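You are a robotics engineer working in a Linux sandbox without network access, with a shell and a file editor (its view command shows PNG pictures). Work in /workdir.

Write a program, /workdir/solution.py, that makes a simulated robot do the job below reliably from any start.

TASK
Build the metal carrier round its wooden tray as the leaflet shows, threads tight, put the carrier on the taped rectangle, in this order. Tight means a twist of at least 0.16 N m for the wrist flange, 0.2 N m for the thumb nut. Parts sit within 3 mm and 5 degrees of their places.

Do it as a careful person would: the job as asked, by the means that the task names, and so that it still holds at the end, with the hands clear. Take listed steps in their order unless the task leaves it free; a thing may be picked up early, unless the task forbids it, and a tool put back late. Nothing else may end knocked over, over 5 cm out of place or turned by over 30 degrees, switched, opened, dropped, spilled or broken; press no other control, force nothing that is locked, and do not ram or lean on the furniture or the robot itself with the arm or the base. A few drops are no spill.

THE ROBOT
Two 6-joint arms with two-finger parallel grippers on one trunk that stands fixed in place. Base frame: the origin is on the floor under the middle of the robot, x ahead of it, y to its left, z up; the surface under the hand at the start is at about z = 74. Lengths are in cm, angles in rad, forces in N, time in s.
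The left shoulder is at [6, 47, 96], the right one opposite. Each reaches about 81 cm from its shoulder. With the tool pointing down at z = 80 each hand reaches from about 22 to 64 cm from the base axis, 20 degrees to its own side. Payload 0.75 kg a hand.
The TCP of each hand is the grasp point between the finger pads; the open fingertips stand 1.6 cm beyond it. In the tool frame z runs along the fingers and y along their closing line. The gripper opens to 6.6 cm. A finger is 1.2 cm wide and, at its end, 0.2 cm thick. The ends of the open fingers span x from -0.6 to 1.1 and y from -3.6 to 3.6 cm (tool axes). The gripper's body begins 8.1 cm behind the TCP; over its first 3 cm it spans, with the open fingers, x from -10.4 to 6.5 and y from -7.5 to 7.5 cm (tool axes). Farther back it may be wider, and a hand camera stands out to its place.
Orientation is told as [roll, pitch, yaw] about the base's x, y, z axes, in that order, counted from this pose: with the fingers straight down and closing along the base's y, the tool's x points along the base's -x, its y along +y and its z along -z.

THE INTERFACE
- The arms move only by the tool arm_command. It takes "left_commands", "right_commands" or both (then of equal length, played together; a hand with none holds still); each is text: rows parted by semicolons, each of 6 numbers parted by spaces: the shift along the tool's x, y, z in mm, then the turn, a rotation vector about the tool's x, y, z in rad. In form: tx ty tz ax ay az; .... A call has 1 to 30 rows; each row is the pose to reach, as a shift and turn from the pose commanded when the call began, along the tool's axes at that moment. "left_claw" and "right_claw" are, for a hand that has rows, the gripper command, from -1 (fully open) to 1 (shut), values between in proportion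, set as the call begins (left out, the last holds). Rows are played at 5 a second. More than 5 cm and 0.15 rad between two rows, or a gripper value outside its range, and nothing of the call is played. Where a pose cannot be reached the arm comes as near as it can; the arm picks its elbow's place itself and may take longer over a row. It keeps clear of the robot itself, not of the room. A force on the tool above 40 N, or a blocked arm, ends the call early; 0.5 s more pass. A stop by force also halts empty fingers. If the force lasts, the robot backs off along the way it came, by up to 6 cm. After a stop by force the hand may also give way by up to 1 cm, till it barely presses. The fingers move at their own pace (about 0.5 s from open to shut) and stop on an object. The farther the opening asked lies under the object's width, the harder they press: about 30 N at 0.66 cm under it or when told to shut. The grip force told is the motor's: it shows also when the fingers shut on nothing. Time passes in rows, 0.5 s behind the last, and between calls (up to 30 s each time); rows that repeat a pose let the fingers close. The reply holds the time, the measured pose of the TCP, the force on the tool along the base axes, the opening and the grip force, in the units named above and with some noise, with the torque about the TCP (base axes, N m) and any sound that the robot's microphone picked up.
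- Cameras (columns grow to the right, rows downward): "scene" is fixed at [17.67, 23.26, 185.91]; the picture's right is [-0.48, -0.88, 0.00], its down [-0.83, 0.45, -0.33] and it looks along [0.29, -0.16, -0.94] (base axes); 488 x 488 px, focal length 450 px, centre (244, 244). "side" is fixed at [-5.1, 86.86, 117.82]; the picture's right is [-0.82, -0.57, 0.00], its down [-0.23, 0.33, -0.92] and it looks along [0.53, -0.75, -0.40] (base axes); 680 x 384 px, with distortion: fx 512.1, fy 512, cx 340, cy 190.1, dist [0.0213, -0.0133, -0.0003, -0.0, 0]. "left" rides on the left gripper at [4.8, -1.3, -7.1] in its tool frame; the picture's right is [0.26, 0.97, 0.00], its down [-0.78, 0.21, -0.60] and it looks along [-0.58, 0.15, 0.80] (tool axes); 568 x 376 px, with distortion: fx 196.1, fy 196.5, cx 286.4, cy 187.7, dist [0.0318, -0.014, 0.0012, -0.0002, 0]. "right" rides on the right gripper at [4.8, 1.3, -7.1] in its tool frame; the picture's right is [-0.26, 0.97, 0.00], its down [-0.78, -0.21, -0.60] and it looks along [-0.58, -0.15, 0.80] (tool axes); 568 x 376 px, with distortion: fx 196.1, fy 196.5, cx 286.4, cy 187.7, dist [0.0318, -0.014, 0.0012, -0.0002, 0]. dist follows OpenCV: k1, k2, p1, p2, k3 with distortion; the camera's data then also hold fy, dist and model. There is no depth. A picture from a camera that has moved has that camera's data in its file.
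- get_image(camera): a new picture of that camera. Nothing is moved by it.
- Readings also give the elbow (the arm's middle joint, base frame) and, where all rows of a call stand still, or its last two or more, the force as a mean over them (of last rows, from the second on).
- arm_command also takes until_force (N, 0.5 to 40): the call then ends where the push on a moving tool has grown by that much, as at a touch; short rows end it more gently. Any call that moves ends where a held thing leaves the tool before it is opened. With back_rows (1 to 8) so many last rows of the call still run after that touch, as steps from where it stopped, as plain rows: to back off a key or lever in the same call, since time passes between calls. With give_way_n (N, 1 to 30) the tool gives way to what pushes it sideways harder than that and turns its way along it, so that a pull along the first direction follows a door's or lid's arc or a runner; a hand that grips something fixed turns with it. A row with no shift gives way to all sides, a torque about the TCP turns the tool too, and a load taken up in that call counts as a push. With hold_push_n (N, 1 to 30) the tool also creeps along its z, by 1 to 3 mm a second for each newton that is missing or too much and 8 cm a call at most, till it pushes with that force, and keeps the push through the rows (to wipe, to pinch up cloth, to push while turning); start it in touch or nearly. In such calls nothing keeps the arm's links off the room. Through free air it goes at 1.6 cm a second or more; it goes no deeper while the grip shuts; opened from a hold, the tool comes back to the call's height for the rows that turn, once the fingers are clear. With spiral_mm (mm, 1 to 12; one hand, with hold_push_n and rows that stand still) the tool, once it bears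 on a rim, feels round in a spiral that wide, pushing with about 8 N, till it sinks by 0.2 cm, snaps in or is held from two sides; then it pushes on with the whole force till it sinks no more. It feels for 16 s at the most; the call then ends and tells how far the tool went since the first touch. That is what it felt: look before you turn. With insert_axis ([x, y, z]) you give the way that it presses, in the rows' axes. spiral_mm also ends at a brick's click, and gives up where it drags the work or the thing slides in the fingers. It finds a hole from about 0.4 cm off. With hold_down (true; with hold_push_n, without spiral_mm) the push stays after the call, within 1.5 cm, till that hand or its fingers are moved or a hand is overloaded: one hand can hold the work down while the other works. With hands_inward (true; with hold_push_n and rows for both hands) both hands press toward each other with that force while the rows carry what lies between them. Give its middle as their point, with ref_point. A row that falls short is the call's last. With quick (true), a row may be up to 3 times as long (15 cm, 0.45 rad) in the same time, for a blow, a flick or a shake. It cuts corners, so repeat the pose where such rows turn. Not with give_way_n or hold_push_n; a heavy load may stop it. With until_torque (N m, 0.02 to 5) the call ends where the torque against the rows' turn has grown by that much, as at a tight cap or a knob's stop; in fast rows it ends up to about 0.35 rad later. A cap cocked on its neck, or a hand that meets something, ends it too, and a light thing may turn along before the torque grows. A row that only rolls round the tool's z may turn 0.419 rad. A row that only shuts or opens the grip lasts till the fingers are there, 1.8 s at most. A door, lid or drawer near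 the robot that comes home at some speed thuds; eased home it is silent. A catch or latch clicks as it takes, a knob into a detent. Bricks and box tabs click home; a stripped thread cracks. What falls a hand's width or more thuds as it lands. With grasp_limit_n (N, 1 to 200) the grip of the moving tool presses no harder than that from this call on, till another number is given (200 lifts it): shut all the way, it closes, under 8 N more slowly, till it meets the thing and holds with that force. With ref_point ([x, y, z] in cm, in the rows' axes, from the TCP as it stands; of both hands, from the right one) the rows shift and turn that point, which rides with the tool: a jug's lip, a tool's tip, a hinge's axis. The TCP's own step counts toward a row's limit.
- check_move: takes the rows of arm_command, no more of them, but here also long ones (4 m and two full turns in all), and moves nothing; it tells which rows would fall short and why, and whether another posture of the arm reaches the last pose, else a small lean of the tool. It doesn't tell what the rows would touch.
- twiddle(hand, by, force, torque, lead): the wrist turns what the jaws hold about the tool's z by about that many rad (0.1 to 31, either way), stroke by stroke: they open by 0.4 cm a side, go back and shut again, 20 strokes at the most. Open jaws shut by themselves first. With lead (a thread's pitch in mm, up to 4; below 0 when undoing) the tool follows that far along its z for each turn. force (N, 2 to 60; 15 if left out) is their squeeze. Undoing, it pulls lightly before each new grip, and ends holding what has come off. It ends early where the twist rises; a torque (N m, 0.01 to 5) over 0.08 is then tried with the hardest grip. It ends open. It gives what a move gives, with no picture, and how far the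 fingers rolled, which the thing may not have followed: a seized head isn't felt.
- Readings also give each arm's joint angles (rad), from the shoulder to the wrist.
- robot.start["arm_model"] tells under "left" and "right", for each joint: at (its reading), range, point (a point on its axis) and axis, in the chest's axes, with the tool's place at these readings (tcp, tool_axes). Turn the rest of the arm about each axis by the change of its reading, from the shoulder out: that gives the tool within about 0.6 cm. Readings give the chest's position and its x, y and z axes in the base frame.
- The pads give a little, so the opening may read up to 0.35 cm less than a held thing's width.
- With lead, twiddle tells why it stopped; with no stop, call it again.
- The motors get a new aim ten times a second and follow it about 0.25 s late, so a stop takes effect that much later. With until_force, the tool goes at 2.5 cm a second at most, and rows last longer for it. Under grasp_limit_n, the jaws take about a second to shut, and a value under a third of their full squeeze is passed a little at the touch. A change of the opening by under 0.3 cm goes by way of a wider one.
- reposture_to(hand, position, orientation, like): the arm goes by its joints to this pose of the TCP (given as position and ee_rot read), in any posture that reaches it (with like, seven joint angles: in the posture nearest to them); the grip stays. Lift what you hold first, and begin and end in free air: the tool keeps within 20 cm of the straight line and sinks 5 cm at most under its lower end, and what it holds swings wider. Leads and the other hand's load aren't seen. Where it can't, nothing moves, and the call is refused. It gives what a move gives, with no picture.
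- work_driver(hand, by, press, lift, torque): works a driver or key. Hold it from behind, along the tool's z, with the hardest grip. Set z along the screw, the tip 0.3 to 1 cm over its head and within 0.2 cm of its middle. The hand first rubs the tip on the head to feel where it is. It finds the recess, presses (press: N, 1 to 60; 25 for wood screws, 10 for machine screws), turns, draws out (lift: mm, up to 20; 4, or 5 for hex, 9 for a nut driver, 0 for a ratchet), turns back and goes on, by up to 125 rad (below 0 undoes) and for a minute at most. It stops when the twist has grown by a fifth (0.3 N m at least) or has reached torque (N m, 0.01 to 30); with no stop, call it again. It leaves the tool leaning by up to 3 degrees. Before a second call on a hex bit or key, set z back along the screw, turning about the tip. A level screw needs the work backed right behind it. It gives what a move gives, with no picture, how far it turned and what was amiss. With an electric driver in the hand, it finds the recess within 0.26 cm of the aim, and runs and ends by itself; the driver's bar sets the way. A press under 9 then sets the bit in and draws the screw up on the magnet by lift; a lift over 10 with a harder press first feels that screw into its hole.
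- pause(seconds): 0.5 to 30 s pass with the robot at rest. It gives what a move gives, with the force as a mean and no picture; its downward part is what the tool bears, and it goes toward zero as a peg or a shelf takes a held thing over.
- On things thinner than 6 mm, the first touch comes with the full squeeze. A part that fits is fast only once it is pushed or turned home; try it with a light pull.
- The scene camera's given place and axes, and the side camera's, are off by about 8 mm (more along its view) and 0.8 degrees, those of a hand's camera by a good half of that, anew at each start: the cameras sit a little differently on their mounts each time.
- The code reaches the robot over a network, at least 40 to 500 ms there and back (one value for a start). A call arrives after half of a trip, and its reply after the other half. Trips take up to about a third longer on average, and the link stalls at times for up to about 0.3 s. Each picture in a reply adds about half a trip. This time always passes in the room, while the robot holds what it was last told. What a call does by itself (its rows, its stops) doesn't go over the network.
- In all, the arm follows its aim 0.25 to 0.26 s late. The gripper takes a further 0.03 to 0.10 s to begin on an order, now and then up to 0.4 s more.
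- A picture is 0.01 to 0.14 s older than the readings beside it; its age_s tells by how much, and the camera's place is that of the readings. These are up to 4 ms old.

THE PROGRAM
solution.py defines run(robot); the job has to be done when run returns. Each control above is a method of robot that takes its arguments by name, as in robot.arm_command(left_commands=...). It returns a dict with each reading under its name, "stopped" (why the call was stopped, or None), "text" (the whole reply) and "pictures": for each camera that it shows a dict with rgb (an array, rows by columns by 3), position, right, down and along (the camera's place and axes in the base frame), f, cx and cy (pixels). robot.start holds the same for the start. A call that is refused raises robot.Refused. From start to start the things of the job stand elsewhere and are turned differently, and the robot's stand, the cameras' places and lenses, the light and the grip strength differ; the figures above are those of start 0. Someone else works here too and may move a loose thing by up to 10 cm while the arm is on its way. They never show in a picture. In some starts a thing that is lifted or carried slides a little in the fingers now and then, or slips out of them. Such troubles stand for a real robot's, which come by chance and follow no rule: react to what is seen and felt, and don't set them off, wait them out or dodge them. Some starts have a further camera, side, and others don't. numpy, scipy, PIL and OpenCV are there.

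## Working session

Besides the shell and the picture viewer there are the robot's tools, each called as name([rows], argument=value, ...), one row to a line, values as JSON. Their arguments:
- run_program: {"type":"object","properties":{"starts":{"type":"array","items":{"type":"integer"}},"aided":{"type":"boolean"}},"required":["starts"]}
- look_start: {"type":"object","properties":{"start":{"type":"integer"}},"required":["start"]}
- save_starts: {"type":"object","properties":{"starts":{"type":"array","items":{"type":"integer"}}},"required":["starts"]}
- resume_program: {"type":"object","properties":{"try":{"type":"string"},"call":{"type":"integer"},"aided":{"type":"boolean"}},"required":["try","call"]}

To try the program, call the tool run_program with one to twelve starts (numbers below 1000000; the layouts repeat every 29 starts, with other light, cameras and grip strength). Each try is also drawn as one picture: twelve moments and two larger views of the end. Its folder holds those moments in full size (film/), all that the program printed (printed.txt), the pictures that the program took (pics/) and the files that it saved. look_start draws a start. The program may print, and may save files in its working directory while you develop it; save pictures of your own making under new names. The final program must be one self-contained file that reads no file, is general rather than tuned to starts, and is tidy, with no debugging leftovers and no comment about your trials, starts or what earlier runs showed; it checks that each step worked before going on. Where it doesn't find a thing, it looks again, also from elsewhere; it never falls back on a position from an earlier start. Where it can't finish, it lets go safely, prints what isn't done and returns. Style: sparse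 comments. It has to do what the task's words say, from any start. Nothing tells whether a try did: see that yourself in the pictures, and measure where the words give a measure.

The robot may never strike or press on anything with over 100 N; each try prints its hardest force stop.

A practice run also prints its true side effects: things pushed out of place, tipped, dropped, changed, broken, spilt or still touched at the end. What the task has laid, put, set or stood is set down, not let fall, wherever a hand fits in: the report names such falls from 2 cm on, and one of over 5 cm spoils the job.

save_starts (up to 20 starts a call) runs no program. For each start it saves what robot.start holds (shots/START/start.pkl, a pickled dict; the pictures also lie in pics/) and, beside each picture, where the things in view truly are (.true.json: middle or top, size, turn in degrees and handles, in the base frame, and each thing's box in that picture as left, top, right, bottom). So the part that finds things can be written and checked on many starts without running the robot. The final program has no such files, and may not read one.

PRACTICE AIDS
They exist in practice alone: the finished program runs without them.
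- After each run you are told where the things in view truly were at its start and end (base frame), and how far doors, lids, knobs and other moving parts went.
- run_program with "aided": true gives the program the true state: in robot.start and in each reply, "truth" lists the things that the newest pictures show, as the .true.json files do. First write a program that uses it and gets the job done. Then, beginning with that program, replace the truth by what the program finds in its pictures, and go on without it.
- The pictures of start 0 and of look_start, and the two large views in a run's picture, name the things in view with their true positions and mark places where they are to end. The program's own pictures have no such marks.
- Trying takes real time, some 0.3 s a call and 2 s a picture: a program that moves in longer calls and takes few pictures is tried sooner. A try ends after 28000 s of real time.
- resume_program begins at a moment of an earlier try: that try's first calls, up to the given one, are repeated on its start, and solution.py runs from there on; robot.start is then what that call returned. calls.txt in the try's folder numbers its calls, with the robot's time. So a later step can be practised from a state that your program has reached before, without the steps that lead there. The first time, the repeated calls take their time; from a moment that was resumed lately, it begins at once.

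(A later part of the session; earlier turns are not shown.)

```bash
cd /workdir && wc -l src/*.py && cat src/k_job.py
```

```text
   174 src/a_geom.py
   129 src/b_shape.py
   226 src/c_parts.py
   215 src/d_vision.py
   147 src/e_world.py
   229 src/f_arm.py
    91 src/g_plan.py
   419 src/h_bench.py
   233 src/i_hands.py
   182 src/j_carrier.py
   512 src/k_job.py
  2557 total


# ---------------------------------------------------------------- the job

TOP = FRAME + 15.0
HOVER, STROKE, LEAD, WRIST_FRICTION = 0.7, 2.85, 0.1, 0.055
SEARCH = np.r_[[(0, 0, 0)] * 2, circle((0, 0, 0), 0.11, 5)[[0, 2, 4, 1, 3]], circle((0, 0, 0), 0.2, 5)[[0, 2, 4, 1, 3]]]
SEATED = spread(0.1, 0.1, 0.03, 0.002, 0.002, 0.01)


class Seat:
    """The place of a part on its base.

    The part first meets something at the height of the mouth and slides down to that of the floor, which is seen to
    within slack. Its points have to be brought within so much of their places, or else it is swayed by so much along x
    and y. The other hand's camera watches from that try on. The fingers open to gape. A thread has to take that twist.
    """

    def __init__(self, base, at, mouth, points, within, gape, yaw=0.0, play=SEATED, floor=0.0, slack=0.3,
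                 sway=(0.25, 0.25), watched=None, twist=0.0):
        self.base, self.rel, self.mouth, self.floor, self.slack = base, Pose(at, Rz(yaw)), mouth, floor, slack
        self.points, self.within, self.sway, self.gape = np.array(points, float), within, sway, gape
        self.play, self.watched, self.twist, self.thing = play, watched, twist, None

    @property
    def pose(self):
        return self.base.pose @ self.rel

    def nearest(self, thing, pose):
        """The seated pose that is nearest to a pose of the thing."""
        rel = self.pose.inv @ pose
        if thing.name == "cartridge":
            return self.pose @ Pose(R=Rx(np.arctan2(rel.R[2, 1], rel.R[2, 2])))
        return self.pose @ Pose(R=Rz(rel.yaw - (wrap(rel.yaw, thing.period) if thing.period else 0)))

    def miss(self, thing):
        """How a thing lies off the seat, in the seat's axes."""
        return both(self.pose.R.T) @ thing.pose.minus(self.nearest(thing, thing.pose))

    def holds(self, thing):
        miss = self.miss(thing)
        return np.abs(miss[:2]).max() < 0.6 and -0.6 < miss[2] < self.floor + self.slack and norm(miss[3:]) < 0.065

    def adopt(self, thing, play):
        """Lets a thing ride on the base where it is, turned by its symmetry to match the seat."""
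        thing.ride(self.base, self.base.pose.inv @ thing.pose @ self.nearest(thing, thing.pose).inv @ self.pose, play)


class Job(Mover):
    def __init__(self, robot):
        super().__init__(robot)
        self.builder, self.witness, self.undone = self.left, [], []
        carrier, head = self.carrier, self.head
        axis, ends, feet = [(0, 0, 0)], [(-6.8, 0, 0), (6.8, 0, 0)], [(0, -6, 0), (0, 6, 0)]
        self.tray_seat = Seat(carrier, (0, 0, FRAME), 2.1, oblong(7.3, 6, 0), 0.08, 1.2, sway=(0.5, 0.4), watched=0)
        self.grooves = [Seat(self.tray, (0, PITCH * (i - 2), 1.35), 1.85, ends, 0.09,
                             2.8 if i % 4 else 2.3, PI * i, IN_GROOVE, 0, 0.5, (0.4, 0.2), 1) for i in range(5)]
        self.slots = [Seat(carrier, (s * SLOT, 0, FRAME), 2.15, feet, 0.08, 1.4, sway=(0.6, 0),
                           play=spread(0.04, 0.08, 0.03, 0.003, 0.02, 0.005), watched=0) for s in SIDES]
        self.head_seat = Seat(carrier, (0, 0, TOP), ROD_TOP - TOP, [(-ROD, 0, 0), (ROD, 0, 0)], 0.06, 5.2, sway=(0.4, 0.4),
                              play=spread(0.03, 0.03, 0.04, 0.01, 0.003, 0.003), watched=0)
        self.rods = [Seat(head, (s * ROD, 0, 0.78), ROD_TOP - TOP - 0.78, axis, 0.05, 3.3, floor=0.6, twist=0.2) for s in SIDES]
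        self.stud = Seat(head, (0, 0, 3.26), 1.34, axis, 0.05, 5.2, floor=0.55, twist=0.16)
        self.nipples = [Seat(head, (s * NIPPLE, 0, 3.16), 1.14, axis, 0.05, 2.6, floor=0.45) for s in SIDES]
        self.seats = {"tray": [self.tray_seat], "cartridge": self.grooves, "plate": self.slots, "head": [self.head_seat],
                      "nut": self.rods, "flange": [self.stud], "coupler": self.nipples}
        self.nests = {"cartridge": [Seat(self.pad, t.home.p, 0.75, ends, 0.15, 2.8, yaw, IN_GROOVE, 0, 0.5)
                                    for t in self.cartridges for yaw in ENDS],
                      "plate": [Seat(self.rack, t.home.p, 1.75, feet, 0.08, 1.4, sway=(0.6, 0), watched=0) for t in self.plates]}
        self.nooks += [(name, s.base, s.rel.shifted(s.floor * EZ)) for name in self.seats for s in self.seats[name]]

    def prepare(self):
        self.survey()
        for arm in self.arms:
            self.calibrate(arm, 6)
        for thing in self.missing():
            self.find(thing)
        self.builder = min(self.arms, key=lambda arm: norm(self.pad.pose.p - SHOULDER[arm.name]))
        for thing in self.loose():
            if not any(s.mark is thing.mark and s.eye is not self.scene for s in self.sightings) and not self.confirm(thing):
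                self.dismiss(thing)
                self.find(thing)
        self.find_tips()

    def find_tips(self):
        """Sees which way each cartridge points."""
        unsure = [t for t in self.cartridges if t.base is self.pad]
        for _ in range(5):
            view = self.look(self.pad.pose.p + EZ, 22, 30)
            if view and self.spot(view, self.pad):
                for thing in list(unsure):
                    play = turned(thing.play, self.pad.pose.R)
                    fits = [self.fit(view, thing, pose, 2 * play) for pose in thing.pose @ Pose(R=Rz(ENDS))]
                    worse, better = sorted(fits, key=lambda fit: fit.score)
                    if better.part > 0.6 and better.score > max(0.95, worse.score + 0.15):
                        thing.ride(self.pad, thing.home @ Pose(R=Rz(ENDS[fits.index(better)])), thing.play)
                        unsure.remove(thing)
            if not unsure:
                return
        raise Trouble("the cartridges are not made out")

    def route_to(self, thing, seat, pose=None):
        """Cost and grip of the builder's cheapest way to take a thing straight to a seat."""
        grips = self.usable(self.builder, thing, GRIPS[thing.name], pose or thing.pose)
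        grips = grips if thing.period else grips[:1]
        return self.landing(self.builder, thing, grips, seat.pose @ variants(thing), seat.mouth + 1.5, seat.gape)[:2]

    def pairing(self, things, seats):
        """The things in the order of the seats that they go to most easily."""
        costs = np.array([[min(self.route_to(t, seat)[0], 99 - 5 * i) for t in things] for i, seat in enumerate(seats)])
        return [things[i] for i in linear_sum_assignment(costs)[1]]

    def handy(self, thing, seat):
        """A test of poses: whether the builder could easily take the thing from there to the seat."""
        return lambda pose: self.route_to(thing, seat, pose)[0] < 6

    def free_nests(self, thing):
        """The empty places of a thing's holder, those farthest from the side plates first."""
        others = [t.pose.p for t in self.placed(thing) if t.name == thing.name]
        nests = [nest for nest in self.nests.get(thing.name, ()) if all(norm(p - nest.pose.p) > 1.5 for p in others)]
        return sorted(nests, key=lambda nest: -norm(nest.pose.p - self.rack.pose.p))

    def regrip(self, thing, seat):
        """Moves a thing within its holder to where it can be taken better; tells whether it could."""
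        for nest in self.free_nests(thing):
            grip = self.route_to(thing, nest)[1]
            if grip and self.route_to(thing, seat, nest.pose)[1]:
                self.take(self.builder, thing, grip)
                self.lodge(thing, nest)
                return True
        return False

    def fetch(self, things, seat):
        """Gets one of the things into the builder's hand, held so that it can go to the seat."""
        if any(t.on(self.carrier) for t in things):
            things = [t for t in things if t.on(self.carrier)]
        elif seat in self.grooves:
            things = self.pairing(things, [s for s in self.grooves if not s.thing])[:1]
        for _ in range(4):
            cost, grip, thing = min(((*self.route_to(t, seat), t) for t in things), key=lambda plan: plan[0])
            if cost < (7 if thing.name in FETCHING else np.inf):
                return self.take(self.builder, thing, grip)
            nearest = sorted(things, key=lambda t: norm(t.pose.p - seat.pose.p))
            if not any(self.relay(t, self.builder, self.handy(t, seat)) if t.name in FETCHING else self.regrip(t, seat)
                       for t in nearest):
                break
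        if not grip:
            raise Trouble(f"the {things[0].name} cannot be brought to its place")
        self.take(self.builder, thing, grip)

    def target(self, arm, targets, height, gape):
        """That of the targets to which the hand gets what it holds best, or None."""
        thing, grip = self.holding(arm), copy.copy(arm.grip)
        grip.held = thing.rel.inv
        for gap in (-0.03, -0.6):
            k = self.landing(arm, thing, grip[None], targets, height, gape, gap)[2]
            if k is not None:
                return targets[k]
        return None

    def put_aside(self, arm):
        """Puts what the hand holds back into its holder, or on the table near by."""
        thing = self.holding(arm)
        for nest in self.free_nests(thing):
            if self.target(arm, nest.pose @ variants(thing), nest.mouth + 1.5, nest.gape):
                return self.lodge(thing, nest)
        if thing.name not in self.nests:
            spots = self.free_spots(thing)
            spots = spots[np.argsort(norm(spots.p - thing.pose.p, axis=1))[:400]][:, None] @ variants(thing)
            target = self.target(arm, Pose(spots.p.reshape(-1, 3), spots.R.reshape(-1, 3, 3)), 2.5, arm.grip.gape)
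            if target:
                return self.set_down(arm, target)
        raise Trouble(f"there is no place to put the {thing.name} down")

    def bring(self, arm, thing, seat):
        target = self.target(arm, seat.pose @ variants(thing), seat.mouth + 1.5, seat.gape)
        if not target:
            self.put_aside(arm)
            raise Trouble(f"the {thing.name} has to be taken anew")
        self.travel(arm, (target @ thing.rel.inv).shifted((seat.mouth + 2.3) * EZ))

    def watch(self, arm, thing):
        """Brings the other hand's camera to where it sees what this hand's own tells least."""
        def rate(sights):
            in_line = np.maximum(0.5 - np.abs(unit(sights) @ arm.pose.R[:, 1]), 0)
            return 50 * (unit(sights)[:, 2] - 0.6) ** 2 + (25 if upright else 8) * in_line + 0.3 * norm(sights, axis=1)

        upright, other = thing in self.plates, self.other(arm)
        other.jaws(OPEN, 2)
        self.witness = [other] * bool(self.approach(thing.pose.p + 3 * upright * EZ, 22, 38, [other], 1.0, rate))

    def sight(self, arm, thing, seat):
        """The tool's pose with the thing seated, by what the cameras show of both."""
        self.check_hold(arm)
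        self.measure([self.picture(eye) for eye in self.witness + [arm]], thing, seat.base)
        return seat.nearest(thing, thing.pose) @ thing.rel.inv

    def align(self, arm, thing, seat):
        """Brings a thing near the mouth of its seat; gives the tool's pose with the thing seated."""
        for _ in range(4):
            goal = self.sight(arm, thing, seat)
            over, points = goal.shifted((seat.mouth + HOVER) * EZ), thing.rel(seat.points)
            miss = over(points) - arm.pose(points)
            if np.abs(miss).max() < 0.65:
                break
            if miss[:, 2].max() > 0.3:
                arm.rise(miss[:, 2].max() + 0.2)
            arm.line(over.shifted(0.2 * EZ), 0.6)
        return goal

    def feel(self, arm, thing, seat):
        """Sways a thing to and fro through its place under a light push."""
        t = np.linspace(0, 1, 31)[1:, None]
        bearing = PI * t + rng.uniform(0, PI)
        path = np.sin(6 * PI * t) * np.c_[np.cos(bearing), np.sin(bearing)] if seat.sway[1] else np.sin(4 * PI * t) * (1, 0)
        path = (path * seat.sway) @ seat.pose.R[:, :2].T
        down = thing.pose.p - arm.pose(-WRIST * EZ)
        arm.press(3)
        arm.sway(np.cross(down, path) / (down @ down))

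    def lower(self, arm, thing, seat, goal):
        """Goes down by short stages, feeling round where it is held up; tells whether it got to the floor."""
        def height():
            return (arm.pose @ thing.rel).p[2] - (goal @ thing.rel).p[2]

        patience = 2 if thing.period else 1
        for _ in range(16):
            before = height()
            arm.line(goal.shifted(max(before - 0.75, seat.floor - 0.3) * EZ), 0.3, free=False)
            if arm.snapped or height() < seat.floor + seat.slack - 0.02 - 0.1 * (height() < before - 0.1):
                return True
            if height() > before - 0.2:
                if not patience:
                    return False
                patience -= 1
                self.feel(arm, thing, seat)
        return False

    def click(self, arm, seat):
        """Pushes a coupler on, harder each time; once it is heard to latch, the fingers open under a light push."""
        for force in (5, 8, 11):
            if not arm.snapped:
                arm.press(force)
        if arm.snapped:
            arm.press(1)
            arm.play(arm.aim.shifted(np.zeros((4, 3))), seat.gape)
            if not arm.snapped:
                arm.jaws(0, 4)
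        return arm.snapped

    def aim(self, arm, thing, seat, offset):
        """Holds a thing right over the mouth of its seat; gives the tool's pose with the thing seated."""
        for _ in range(1 + 2 * len(self.witness)):
            goal, points = self.align(arm, thing, seat).shifted(offset), thing.rel(seat.points)
            before = arm.pose(points)
            arm.settle(goal.shifted((seat.mouth - 0.1) * EZ), points, seat.within, 0.2, 10, HOVER, 0.015)
            if np.abs(arm.pose(points) - before).max() < 0.25:
                break
        return goal

    def insert(self, arm, thing, seat):
        """Dips a thing into the mouth of its seat, again and again round it if need be, and lowers it."""
        for i, offset in enumerate(SEARCH):
            if i == seat.watched:
                self.watch(arm, thing)
            arm.snapped = False
            goal = self.aim(arm, thing, seat, offset)
            arm.dip(goal.p[2] + seat.mouth - 0.6)
            if self.lower(arm, thing, seat, goal):
                if seat in self.nipples:
                    if self.click(arm, seat):
                        return thing.put(seat.nearest(thing, thing.pose))
                else:
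                    self.sight(arm, thing, seat)
                    if seat.holds(thing):
                        return
            arm.rise(goal.p[2] + seat.mouth + HOVER + 0.2 - arm.pose.p[2], 0.5)
        raise Trouble(f"the {thing.name} does not go into its place")

    def inspect(self, thing, seat):
        """Makes sure that a thing that has been let go sits right, looking from elsewhere if it does not seem to."""
        views = [self.picture(eye) for eye in self.witness + [self.builder]]
        for more in (True, True, False):
            try:
                self.measure(views, thing)
                if seat.holds(thing):
                    return
            except Unseen:
                if not more:
                    raise
            if more:
                thing.rel = thing.home
                views = list(filter(None, [self.look(thing.pose.p + EZ, 14 + thing.radius, 22 + thing.radius)])) or views
        raise Trouble(f"the {thing.name} does not sit right")

    def lodge(self, thing, seat):
        """Puts the thing that the builder holds into a seat, and sees that it is there."""
        arm, self.witness = self.builder, []
        self.bring(arm, thing, seat)
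        self.insert(arm, thing, seat)
        if thing in self.plates:
            arm.settle(seat.nearest(thing, thing.pose) @ thing.rel.inv, within=0.08, height=0.5, lean=0.03)
        seat.adopt(thing, 4 * SEATED + seat.play + spread(0, 0, 0.3 * seat.floor, 0, 0, 0))
        self.let_go(arm, seat.gape, arm.grip.above + 1)
        if seat in self.nipples and not arm.snapped:
            raise Trouble("the coupler has come unlatched")
        self.inspect(thing, seat)
        thing.home, thing.play = seat.rel.shifted(seat.floor * bool(seat.twist) * EZ), seat.play

    def install(self, things, seat):
        if self.holding(self.builder) not in things:
            self.fetch(things, seat)
        thing = self.holding(self.builder)
        self.lodge(thing, seat)
        seat.thing = thing

    def poise(self, seat, spun, aside=0.0):
        """Brings the open fingers round a screwed part, with the wrist rolled so far and the part aside of its axis."""
        arm, thing, grips = self.builder, seat.thing, GRIPS[seat.thing.name][:]
        grips.gape, grips.pad, grips.pose = seat.gape, grips.pad + aside * EX, grips.pose @ Pose(-aside * EX)
        rolls = SIGN[arm.name] * (joints(arm.name, thing.pose @ grips.pose)[:, 5] - arm.x[5])
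        grip = grips[np.argmin(np.abs(rolls - spun))]
        self.come_to(arm, thing, grip)
        return grip

    def unhand(self, seat, grip):
        """Lets go of a screwed part; twisting the flange may have turned the whole carrier."""
        self.let_go(self.builder, seat.gape, grip.above + 1)
        if seat is self.stud:
            self.carrier.stand(self.carrier.pose, 0.4, 0.2)
            self.confirm(self.carrier)

    def screw(self, seat, gap=-1.0):
        """Runs a part down its thread stroke by stroke, till that gap is left or it is snug."""
        arm, thing = self.builder, seat.thing
        thing.play = seat.play + spread(0, 0, 0.1, 0, 0, 0)
        grip = self.poise(seat, 0.15 - STROKE)
        for _ in range(13):
            arm.jaws(0, 4)
            start, height = arm.spun, thing.home.p[2] - seat.rel.p[2]
            if abs(arm.width - grip.width) > 0.3:
                break
            angle = min(STROKE - start, 2 * PI * max(height - gap, 0) / LEAD)
            snug = not arm.roll(angle, 0.4 if height > 0.15 else 0.28, until_torque=0.12) or arm.twist > 0.19
            drop = LEAD * (arm.spun - start) / (2 * PI)
            thing.rel = thing.home = thing.home.shifted(-min(height, drop) * EZ)
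            if snug or height - drop < gap + 0.02:
                return self.unhand(seat, grip)
            arm.jaws(seat.gape)
            arm.roll(-STROKE - arm.spun)
            with contextlib.suppress(Unseen):
                self.measure([self.picture(arm)], thing)
            arm.settle(Pose((thing.pose @ grip.pose).p, Rz(arm.pose.yaw + PI) @ DOWN), [grip.pad], 0.12, 0.2, 4, lean=0.025)
        self.unhand(seat, grip)
        raise Trouble(f"the {thing.name} does not run down its thread")

    def wrench(self, seat):
        """Turns a snug part on by small steps, in the middle of the pads.

        Gives the twist that it took, and whether that is ample or all that the fingers can give.
        """
        arm, felt, narrowest, done = self.builder, [0.0, 0.0], OPEN, False
        grip = self.poise(seat, -1.0, TIP[0])
        arm.jaws(0, 5)
        while len(felt) < 16 and abs(arm.width - grip.width) < 0.3 and not done:
            narrowest = min(narrowest, arm.width)
            arm.roll(0.1, 0.04, 4, TIP[0])
            felt.append(arm.twist - WRIST_FRICTION)
            done = min(felt[-2:]) > seat.twist + 0.1
            if arm.width > narrowest + 0.035 and max(felt) > 0.8 * seat.twist and not done:
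                done = arm.roll(0.38, about=TIP[0])
        self.unhand(seat, grip)
        return np.sort(felt)[-2:].mean(), done

    def tighten(self, seat):
        best = 0.0
        for _ in range(5):
            twist, done = self.wrench(seat)
            best = max(best, twist)
            if done and best > seat.twist:
                break
            if twist < 0.08:
                self.screw(seat)
        self.witness, seat.floor, seat.thing.home = [], 0.05, seat.rel
        self.inspect(seat.thing, seat)
        if best < seat.twist:
            self.undone.append(f"a {seat.thing.name} took a twist of only {best:.2f} N m")

    def fasten(self, things, seats):
        """Screws parts on. None is tightened before all are down, as one nut alone would lever the head up."""
        for seat in seats:
            self.fill(things, seats[:1 + seats.index(seat)])
            self.persist(self.screw, seat, -1.0 if seat is seats[-1] else 0.17)
        for seat in seats[:-1]:
            self.persist(self.screw, seat)
        for seat in seats:
            self.persist(self.tighten, seat)

    def built(self, thing):
        return any(seat.thing is thing for seat in self.seats.get(thing.name, ()))

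    def recover(self, trouble):
        """Frees the hands of what they do not hold, and finds again what has gone astray."""
        for arm in self.arms:
            if arm not in self.parked:
                if not self.holding(arm) and arm.width < 1.2:
                    arm.jaws(1.4)
                if self.room(arm)(arm.angles[None]) < 0.5:
                    arm.rise(2.5)
        if isinstance(trouble, Unseen):
            thing, root = trouble.thing, trouble.thing.stack[0]
            if thing.base in self.arms:
                thing.play = 2 * thing.play
            elif not self.confirm(root):
                root.lose()
            elif thing is not root and not self.built(thing) and not self.confirm(thing):
                thing.origin = thing.pose
                thing.lose()
        for thing in self.missing():
            self.find(thing)

    def persist(self, step, *args):
        for _ in range(5):
            try:
                return step(*args)
            except Trouble as trouble:
                self.recover(trouble)
        step(*args)

    def fill(self, things, seats):
        for seat in seats:
            if not seat.thing:
                self.persist(self.install, [t for t in things if not self.built(t)], seat)

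    def place_for_tray(self):
        arm, seat = self.builder, self.tray_seat

        def cost(spots):
            grips = self.usable(arm, self.tray, GRIPS["tray"], self.tray.pose)
            seats = spots[:, None] @ seat.rel @ variants(self.tray)
            return np.min([g.cost + arm.strain(seats @ g.held).min(1) for g in grips] + [np.full(len(spots.p), 99)], 0)

        if self.route_to(self.tray, seat)[0] > 8:
            self.shift_carrier(self.station(cost, lambda: self.route_to(self.tray, seat)[0] < 6))

    def gather(self, station):
        """Fetches early the parts that the carrier, built at that place, would cut off."""
        @contextlib.contextmanager
        def finished():
            names = list(self.seats)
            earlier = [zip([t for t in self.things if t.name == name], self.seats[name])
                       for name in names[names.index("plate"):names.index(thing.name)]]
            with self.supposing(*itertools.chain(*earlier)):
                for other in self.loose():
                    if other is not thing:
                        other.lose()
                self.carrier.stand(station)
                yield self.seats[thing.name]

        def handy(pose):
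            with finished() as seats:
                return all(self.handy(thing, seat)(pose) for seat in seats)

        def later():
            with finished() as seats:
                return self.relay_plan(thing, self.builder, self.handy(thing, seats[0]))

        swept = self.swept(self.course(station, 12) or station[None])
        for thing in self.loose():
            for _ in range(3):
                plan, good = (None, True) if handy(thing.pose) else later()
                if good or not self.relay(thing, self.builder, handy, swept, not plan):
                    break

    def place_for_building(self):
        def cost(spots):
            wrists = spots(vec((-ROD, 0, TOP + 5 + WRIST), (ROD, 0, TOP + 5 + WRIST), (0, 0, TOP + 9 + WRIST)))
            reach = norm(wrists - SHOULDER[self.builder.name], axis=2)
            askew = 2 * np.abs(wrap(spots.yaw - self.tape.pose.yaw, PI))
            return np.where(reach.max(1) < 58, ((np.maximum(reach - 51, 0) / 2.5) ** 2).sum(1) + askew, np.inf)

        def suits():
            if not all(any(self.route_to(t, seat)[1] for t in self.cartridges) for seat in self.grooves):
                return False
            with self.supposing():
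                for seat in self.slots:
                    cost, plate = min(((self.route_to(t, seat)[0], t) for t in self.plates if t.on(self.rack)),
                                      key=lambda plan: plan[0])
                    plate.ride(seat.base, seat.rel, seat.play)
                    if cost == np.inf:
                        return False
            here = self.carrier.pose
            with self.supposing(*zip(self.plates, self.slots), (self.head, self.head_seat)):
                return self.towing(glide(here, here.shifted(8 * unit(self.tape.pose.p - here.p))))

        station = self.station(cost, suits)
        self.gather(station)
        self.shift_carrier(station)
        self.gather(self.carrier.pose)

    def steps(self):
        return [("finding the parts", self.prepare),
                ("room for the tray", lambda: self.persist(self.place_for_tray)),
                ("the tray", lambda: self.fill([self.tray], [self.tray_seat])),
                ("room for building", lambda: self.persist(self.place_for_building)),
                ("the cartridges", lambda: self.fill(self.cartridges, self.grooves)),
                ("the side plates", lambda: self.fill(self.plates, self.slots)),
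                ("the head", lambda: self.fill([self.head], [self.head_seat])),
                ("the thumb nuts", lambda: self.fasten(self.nuts, self.rods)),
                ("the flange", lambda: self.fasten([self.flange], [self.stud])),
                ("the couplers", lambda: self.fill(self.couplers, self.nipples)),
                ("the carrier onto the rectangle", lambda: self.persist(self.deliver))]
```

```bash
cd /workdir && cat src/j_carrier.py && cat dv/log.py dv/e8.py dv/hooks.py
```

```text
# ---------------------------------------------------------------- sliding the carrier

FOOT = np.array([(-10.6, -9.4), (-4, -10.8), (4, -10.8), (10.6, -9.4), (10.6, -5), (13.6, -4.5), (13.6, 4.5), (10.6, 5),
                 (10.6, 9.4), (-10.6, 9.4), (-10.6, 5), (-13.6, 4.5), (-13.6, -4.5), (-10.6, -5)])
FOOT = np.r_[np.linspace(FOOT, np.roll(FOOT, 1, 0), 4, endpoint=False).reshape(-1, 2), grid((-5, 5), (-5, 5))]
FOOT = np.c_[FOOT, np.full(len(FOOT), 0.2)]


def glide(*poses):
    """Table poses in small steps from one of these to the next."""
    out = [np.r_[poses[0].p[:2], poses[0].yaw][None]]
    for pose in poses[1:]:
        last = out[-1][-1]
        d = np.r_[pose.p[:2] - last[:2], wrap(pose.yaw - last[2])]
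        out.append(np.linspace(last, last + d, 2 + int(norm(d * (1, 1, 13)) / 0.7))[1:])
    return flat(*np.vstack(out).T)


def trail(start, goal, side, bow):
    """Table poses along a curve on which the carrier follows the handle on that side like a trailer."""
    t = np.linspace(0, 1, 90)[:, None]
    pull = side * norm(goal.p - start.p) / 3
    a, b, c, d = start.p, start.p + bow[0] * pull * start.R[:, 0], goal.p - bow[1] * pull * goal.R[:, 0], goal.p
    at = (1 - t) ** 3 * a + 3 * t * (1 - t) ** 2 * b + 3 * t * t * (1 - t) * c + t ** 3 * d
    heading = side * ((1 - t) ** 2 * (b - a) + 2 * t * (1 - t) * (c - b) + t * t * (d - c))
    return flat(*at.T[:2], np.arctan2(heading[:, 1], heading[:, 0]))


class Mover(Hands):
    """Slides the carrier over the table by its handles."""

    def berth(self, poses):
        """The gap between the carrier at these poses and the table's edge or the things that stay where they are."""
        boxes = boxes_of((t.shape, t.pose) for t in self.placed(self.carrier, *self.arms, *self.loose()))
        gaps = [box_gaps(boxes, poses[i:i + 200](FOOT), 0) for i in range(0, len(poses.p), 200)]
        return np.minimum(np.concatenate(gaps), self.inland(poses.p) - 10.5)

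    def course(self, goal, tries=1):
        """Of so many free paths for the carrier the one with the least in its way, or None."""
        start, paths = self.carrier.pose, []
        need = min(1.5, self.berth(start[None])[0] - 0.2, self.berth(goal[None])[0] - 0.2)
        for wide in np.linspace(0, 1, 120):
            shares = 0.5 + wide * rng.uniform(-0.5, 0.5, 2).repeat(3)
            middle = start.nudged(shares * goal.minus(start) + 9 * wide * rng.normal(size=6) * (1, 1, 0, 0, 0, 0.02))
            path = glide(start, middle, goal)
            if self.berth(path).min() > need - wide:
                paths.append(path)
            if len(paths) == tries:
                break
        return min(paths, key=lambda path: len(path.p) + 25 * len(self.in_way(path)), default=None)

    def swept(self, path):
        return [(self.carrier.shape, pose) for pose in path[::-3]]

    def in_way(self, path):
        boxes = boxes_of(self.swept(path))
        return [t for t in self.loose() if box_gaps(boxes, t.pose(t.shape.balls()[:, :3]), t.shape.balls()[:, 3]) < 1.2]

    def towing(self, path, side=0):
        """The arm and grip that take the carrier farthest along a path, and through how many of its poses."""
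        plans = []
        for arm in self.arms:
            grips = self.usable(arm, self.carrier, GRIPS["carrier"], path[0])
            for grip in grips[side * grips.pose.p[:, 0] >= 0]:
                cost = grip.cost + arm.strain(path @ grip.pose)
                n = np.argmax(np.r_[cost, np.inf] > max(7, cost[0] + 1))
                plans.append((cost[:n].max() - 30 * n / len(cost), n, arm, grip))
        best = None
        for score, n, arm, grip in sorted(plans, key=lambda plan: plan[0])[:40]:
            if best and best[0] <= score:
                break
            gaps = self.room(arm, self.carrier, width=grip.gape)(joints(arm.name, path[:n] @ grip.pose))
            free = np.argmax(np.r_[gaps, -9] < min(0.8, gaps[0] - 0.2))
            score += 30 * (n - free) / len(path.p)
            if free >= min(5, len(path.p)) and not (best and best[0] <= score):
                best = score, arm, grip, free
        return best and best[1:]

    def drag(self, path, side=0, within=0.6):
        """Slides the carrier along a path for as far as one grip takes it and it keeps to the path."""
        carrier = self.carrier
        plan = self.towing(path, side) or self.towing(path)
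        if not plan:
            raise Trouble("neither hand gets at the carrier's handles")
        arm, grip, n = plan
        self.grasp(arm, carrier, grip)
        rel, handle = carrier.pose.inv @ arm.pose, grip.pose(grip.pad)

        def pull(poses):
            done = arm.follow([np.r_[[arm.angles], joints(arm.name, poses @ rel)]], 0.7, free=False)
            carrier.stand(arm.pose @ rel.inv, 0.6, 0.06)
            self.measure([self.picture(arm)], carrier)
            return done and arm.width > 0.5 and norm(arm.pose(grip.pad) - carrier.pose(handle)) < 1.5

        try:
            for i in range(1, n, 20):
                stretch_of = path[i:min(i + 20, n)]
                if not pull(stretch_of) or norm(carrier.pose.minus(stretch_of[-1]) * (1, 1, 0, 0, 0, 13)) > 3.5:
                    return
            lead = np.zeros(3)
            for _ in range(4 * (n == len(path.p))):
                miss = (path[-1](handle) - carrier.pose(handle)) * (1, 1, 0)
                lead = lead + 0.8 * miss
                if norm(miss) < within or not pull(glide(carrier.pose, path[-1].shifted(lead))[1:]):
                    return
        finally:
            arm.rest()
            arm.jaws(grip.gape, 4)
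            arm.line(arm.pose.shifted((grip.above + 0.5) * carrier.pose.R @ grip.up), 0.8, free=False)

    def review(self):
        """Makes sure from above that the loose things still are where they were."""
        for arm in self.arms:
            self.park(arm)
        view = self.picture(self.scene)
        for thing in [t for t in (self.carrier, self.tray, *self.loose()) if t.mark]:
            fit = self.fit(view, thing, thing.pose, thing.mark.cov + spread(0.3, 0.3, 0.01, 0.001, 0.001, 0.01), True)
            if (fit.part < 0.3 or fit.share + fit.tint < 1.4) and not self.confirm(thing):
                thing.lose()
                self.find(thing)

    def shift_carrier(self, goal):
        path, drags = None, 0
        for _ in range(12):
            if norm(goal.minus(self.carrier.pose) * (1, 1, 0, 0, 0, 13)) < 1.6 + 0.5 * drags:
                return
            self.review()
            path = path or self.course(goal, 12)
            if path is None:
                raise Trouble("the carrier has no free way")
            blocking = self.in_way(path)
            if not blocking:
                self.drag(path)
                drags += 1
            if not any([self.relay(thing, self.builder, keep_out=self.swept(path)) for thing in blocking]):
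                path = None
        raise Trouble("the carrier does not get to its place")

    def station(self, cost, suits):
        """The cheapest free place for the carrier that suits; cost rates an array of poses."""
        now = self.carrier.pose
        spots = flat(*grid(np.arange(26, 66, 1.5), np.arange(-45, 46, 1.5), now.yaw + np.arange(-7, 8) * PI / 12).T)
        price = cost(spots) + 0.03 * norm(spots.p - now.p, axis=1) + 0.8 * np.abs(wrap(spots.yaw - now.yaw))
        spots, price = spots[np.isfinite(price)], price[np.isfinite(price)]
        gap = self.berth(spots)
        price = np.where(gap > 1.2, price + np.maximum(3.5 - gap, 0), np.inf)
        for i in peaks(np.c_[spots.p, 12 * spots.R[:, :2, 0]], -price, 2.5, 60):
            if self.course(spots[i]) is not None:
                with self.supposing():
                    for thing in self.in_way(spots[i][None]):
                        thing.lose()
                    self.carrier.stand(spots[i])
                    if suits():
                        return spots[i]
        raise Trouble("there is no place to build the carrier")

    def deliver(self):
        """Slides the carrier onto the middle of the rectangle."""
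        carrier, handles = self.carrier, vec((-HANDLE, 0, 0), (HANDLE, 0, 0))
        self.confirm(self.tape)
        for _ in range(12):
            goals = self.tape.pose @ variants(self.tape) @ Pose((0, 0.7, 0))
            start = carrier.pose
            goal = goals[np.argmax(goals.R[:, :, 0] @ start.R[:, 0])]
            misses = norm((goal(handles) - start(handles))[:, :2], axis=1)
            if misses.max() < 0.3:
                return
            path, side = glide(start, goal), SIDES[misses.argmax()]
            if norm(goal.p - start.p) > 12:
                side = np.sign((goal.p - start.p) @ goal.R[:, 0])
                paths = [trail(start, goal, side, bow) for bow in grid((1, 0.7, 0.45), (1, 1.4))]
                path = max(paths, key=lambda poses: min(self.berth(poses).min(), 1))
                if self.berth(path).min() < 0:
                    path, side = self.course(goal), 0
            self.drag(path, side, 0.12)
            view = self.look(carrier.pose.p + 6 * EZ, 30, 38) if norm(goal.p - carrier.pose.p) < 6 else None
            if view:
                self.spot(view, self.tape)
                self.measure([view], carrier)
        raise Trouble("the carrier does not come to rest on the rectangle")
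# ---- event log and snapshots
def loc(thing):
    """truth of the thing nearest to the belief, in the true carrier's frame"""
    key={'tray':'tray','plate':'plate','head':'head'}.get(thing.name,thing.name)
    L=tr(key); C=tr('carrier')
    if not L: return 'T?'
    ref=thing.pose.p if thing.known else thing.last
    t=min(L,key=lambda t:norm(np.array(t.get('centre',t.get('top')))-ref)); c=np.array(t.get('centre',t.get('top')))
    if not C: return 'T%s y%s t%s'%(c,t.get('yaw'),t.get('tilt'))
    C=C[0]; F=flat(*C['centre'][:2],np.radians(C['yaw']))@Pose((0,.7,0))
    return 'T%s y%.0f t%s'%(np.round(F.inv(c),2),(t.get('yaw',0)-C['yaw']+180)%360-180,t.get('tilt'))
def mm(m): return '[%s|%s]'%(' '.join('%.2f'%v for v in m[:3]),' '.join('%.1f'%v for v in np.degrees(m[3:])))
def ff(a): return 'w%.2f F%s'%(a.width,np.round(a.reply[a.name+'_force']))
@wrapm(Hands,'take')
def _(f,B,arm,thing,grip,*a,**k):
    say('* take',arm.name,thing.name,fmt(thing.pose),'lean%.0f skew%.0f cost%.1f'%(np.degrees(np.arcsin(grip.held.R[2,0])),np.degrees(grip.skew),grip.cost))
    r=f(B,arm,thing,grip,*a,**k); say('  taken',ff(arm),'inhand',mm(thing.rel.minus(grip.held.inv)) if thing.period and thing.name!='cartridge' else np.round(thing.rel(grip.held(grip.pad))-grip.pad,2),loc(thing)); return r
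@wrapm(Hands,'set_down')
def _(f,B,arm,target,*a,**k):
    t=B.holding(arm); r=f(B,arm,target,*a,**k); say('* set_down',t.name,fmt(target),'->',fmt(t.pose)); return r
@wrapm(Mover,'drag')
def _(f,B,path,*a,**k):
    s=B.carrier.pose; r=f(B,path,*a,**k); say('* drag',fmt(s),'for',fmt(path[-1]),'->',fmt(B.carrier.pose),[(t['centre'],t['yaw']) for t in tr('carrier')]); return r
@wrapm(Job,'sight')
def _(f,B,arm,thing,seat):
    r=f(B,arm,thing,seat); say('  sight',thing.name,mm(seat.miss(thing)),ff(arm),loc(thing)); return r
@wrapm(Job,'align')
def _(f,B,arm,thing,seat):
    r=f(B,arm,thing,seat); say('  aligned',mm(seat.miss(thing))); return r
@wrapm(Job,'lower')
def _(f,B,arm,thing,seat,goal):
    say('  dipped',mm(seat.miss(thing)),ff(arm),loc(thing)); n=D.n; r=f(B,arm,thing,seat,goal); say('  lower',r,'calls',D.n-n,mm(seat.miss(thing)),ff(arm),loc(thing)); return r
@wrapm(Job,'feel')
def _(f,B,arm,thing,seat):
    a=seat.miss(thing); f(B,arm,thing,seat); say('  feel',mm(a),'->',mm(seat.miss(thing)),ff(arm))
@wrapm(Job,'watch')
def _(f,B,arm,thing):
    f(B,arm,thing); o=B.other(arm); d=o.pose(o.mount.p)-thing.pose.p; say('  watch',len(B.witness),'dist %.0f'%norm(d),np.round(unit(d)@thing.pose.R,2))
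@wrapm(Job,'install')
def _(f,B,things,seat,*a):
    r=f(B,things,seat,*a); say('* installed',seat.thing.name,mm(seat.miss(seat.thing)),loc(seat.thing)); return r
@wrapm(Job,'recover')
def _(f,B,trouble):
    tb=traceback.extract_tb(trouble.__traceback__)
    say('* TROUBLE',trouble,'<'.join(x.name for x in tb[::-1] if x.name not in('_','<lambda>'))[:90]); snap(B); return f(B,trouble)
@wrapm(Arm,'settle')
def _(f,a,goal,*x,**k):
    n=D.n; r=f(a,goal,*x,**k); say('   settle',r,D.n-n,mm(a.pose.minus(goal))); return r
class Pk(pickle.Pickler):
    def persistent_id(s,o):
        if isinstance(o,Proxy): return 'robot'
        if isinstance(o,type) and globals().get(o.__name__) is o and o.__module__==__name__: return o.__name__
def snap(B):
    for a in B.arms: a.reply={k:v for k,v in a.reply.items() if k not in('pictures','arm_model')}
    with open('snap%04d.pkl'%D.n,'wb') as f: Pk(f).dump(B)
def unsnap(path,robot):
    class Un(pickle.Unpickler):
        def persistent_load(s,p): return robot if p=='robot' else globals()[p]
    B=Un(open(path,'rb')).load(); D.B=B; D.n=int(path[-8:-4])
    for a in B.arms: a.__dict__.setdefault('load',0.0)
    N=Job(robot) if 0 else None
    return B
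def reseat(B):
    """new Seat objects for an old snapshot"""
    N=copy.copy(B); init=Mover.__init__; Mover.__init__=lambda s,r:None; Job.__init__(N,None); Mover.__init__=init; N.builder=B.builder
    al=lambda J:[J.tray_seat,*J.grooves,*J.slots,J.head_seat,*J.rods,J.stud,*J.nipples]
    for a,b in zip(al(B),al(N)): b.thing=a.thing
    D.B=N; return N
def which(robot):
    import glob
    for f in glob.glob('/workdir/shots/*/pics/000_scene.json'):
        import json
        if norm(np.array(json.load(open(f))['position'])-robot.start['pictures']['scene']['position'])<.02: return int(f.split('/')[3])
def play_steps(B,first=0,last=99):
    for i,(name,step) in enumerate(B.steps()):
        if first<=i<=last:
            say('* STEP',i,name); i and snap(B); step()
def hd():
    h=tr('head'); return 'H%.1f t%s'%(h[0]['centre'][2]-74,h[0]['tilt']) if h else ''
def st(arm,tag):
    B=D.B; t=min([s.thing for s in B.rods+[B.stud] if s.thing],key=lambda t:norm(t.pose.p-arm.pose.p))
    say('  ',tag,'tw %.2f'%arm.twist,'spun %.2f'%arm.spun,'w%.2f'%arm.width,loc(t),hd())
@wrapm(Arm,'roll')
def _(f,a,angle,*x,**k):
    r=f(a,angle,*x,**k)
    if angle>-1: st(a,'roll %.2f %s'%(angle,'' if r else 'STOP'))
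    return r
@wrapm(Job,'wrench')
def _(f,B,seat):
    r=f(B,seat); say('* wrench',seat.thing.name,'%.2f %s'%r,loc(seat.thing),hd()); return r
@wrapm(Job,'screw')
def _(f,B,seat,*a):
    r=f(B,seat,*a); say('* screwed',seat.thing.name,a,mm(seat.miss(seat.thing)),loc(seat.thing),hd()); return r
@wrapm(Job,'click')
def _(f,B,arm,seat):
    t=B.holding(arm); r=f(B,arm,seat); say('* click',r,ff(arm),loc(t)); return r
def rec(B,trouble,f=Job.recover):
    D.cpu+=1
    if D.cpu>12 or D.t>2700: say('* TROUBLE',trouble); raise RuntimeError('stop')
    f(B,trouble)
Job.recover=rec
def main(robot):
    B=Job(robot); D.B=B
    try: play_steps(B); say('* END',B.undone)
    finally: snap(B)


# ======== development hooks
import pickle, time, traceback, copy
np.set_printoptions(precision=3, suppress=True, linewidth=200)
class D: pics=[]; calls=[]; lines=[]; t=0; B=None; truth=None; n=0; cpu=0
def say(*a):
    D.lines.append('[%d %.0fs p%d] '%(D.n,D.t,len(D.pics))+' '.join(str(x) for x in a))
def PP(T): return None if T is None else (np.array(T.p),np.array(T.R))
def fmt(T): return '(%.2f %.2f %.2f y%.1f t%.1f)'%(*T.p,np.degrees(T.yaw),np.degrees(np.arccos(min(1,abs(T.R[2,2])))))
class Proxy:
    def __init__(s,r): s._r=r; s.start=r.start; s.Refused=r.Refused; D.truth=r.start.get('truth')
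    def __getattr__(s,k):
        f=getattr(s._r,k)
        def g(**a):
            D.n+=1
            try: r=f(**a)
            except Exception as e: say('REFUSED',k,str(e)[:300]); raise
            D.t=r.get('time',D.t)
            if r.get('truth'): D.truth=r['truth']
            D.calls.append((k,{x:y for x,y in a.items()},{x:y for x,y in r.items() if x not in('pictures','arm_model')}))
            if k=='get_image': D.last=dict(r['pictures'][a['camera']]); D.last['truth']=r.get('truth')
            else:
                keys=('time:','left_','right_','chest','left joints','right joints')
                extra=[l for l in r['text'].split('\n') if l and not l.startswith(keys)]
                if extra: say('  <%s>'%k,' | '.join(extra)[:500])
            return r
        return g
def state(B): return [(t.name,PP(t.pose)) if t.known else (t.name,None) for t in B.things]
def wrapm(cls,name):
    def deco(h):
        f=getattr(cls,name); setattr(cls,name,lambda self,*a,**k:h(f,self,*a,**k))
    return deco
@wrapm(Bench,'picture')
def _(f,B,eye):
    v=f(B,eye); D.B=B; p=D.last; p.update(cam=eye.name,q=v.q.copy(),width=getattr(eye,'width',0),n=D.n,t=D.t,fits=[],x=eye.x.copy(),mount=PP(eye.mount),state=state(B))
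    p['rgb']=cv2.imencode('.png',p['rgb'])[1]; v.rec=p; v.i=len(D.pics); D.pics.append(p); return v
@wrapm(Bench,'fit')
def _(f,B,view,thing,pose,cov,whole=False):
    r=f(B,view,thing,pose,cov,whole)
    if not whole:
        d=r.pose.minus(pose)
        view.rec['fits'].append(dict(i=B.things.index(thing),rel=PP(r.rel),guess=PP(pose),share=r.share,tint=r.tint,part=r.part,info=getattr(r,'info',None),held=thing.base is view.eye))
        say('   fit pic',view.i,view.eye.name,thing.name,'sh%.2f ti%.2f pa%.2f off%.1f'%(r.share,r.tint,r.part,getattr(r,'off',0)),'d',np.round(d[:3],2),np.round(np.degrees(d[3:]),1))
    return r
@wrapm(Bench,'hunt')
def _(f,B,view,thing,*a,**k):
    r=f(B,view,thing,*a,**k); say('hunt',view.i,thing.name,fmt(thing.pose) if r else 'NO',k); return r
def dump():
    B=D.B
    out=dict(pics=D.pics,calls=D.calls)
    if B:
        out['x']={e.name:e.x for e in B.arms+[B.scene]}; out['state']=state(B)
        ids={}
        out['sight']=[dict(eye=s.eye.name,q=s.q,mark=None if s.mark is None else ids.setdefault(id(s.mark),len(ids)),pose=s.mark and PP(s.mark.pose),rel=PP(s.rel),W=s.weight,miss=s.miss) for s in B.sightings]
        for a in B.arms: say(a.name,'x',np.round(np.degrees(a.x[:6]),2),np.round(a.x[6:9],2),np.round(np.degrees(a.x[9:]),2),'stick',np.round(a.stick*1000,1))
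    pickle.dump(out,open('data.pkl','wb')); open('log.txt','w').write('\n'.join(D.lines)+'\n')
def tr(name): return [t for t in D.truth if name in t['name']]
def devrun(main,robot):
    t0=time.time(); c0=time.process_time()
    try: main(Proxy(robot))
    except Exception: say(traceback.format_exc()); print(traceback.format_exc()[-600:])
    say('real %.0f cpu %.0f'%(time.time()-t0,time.process_time()-c0)); print(D.lines[-1]); dump()
```

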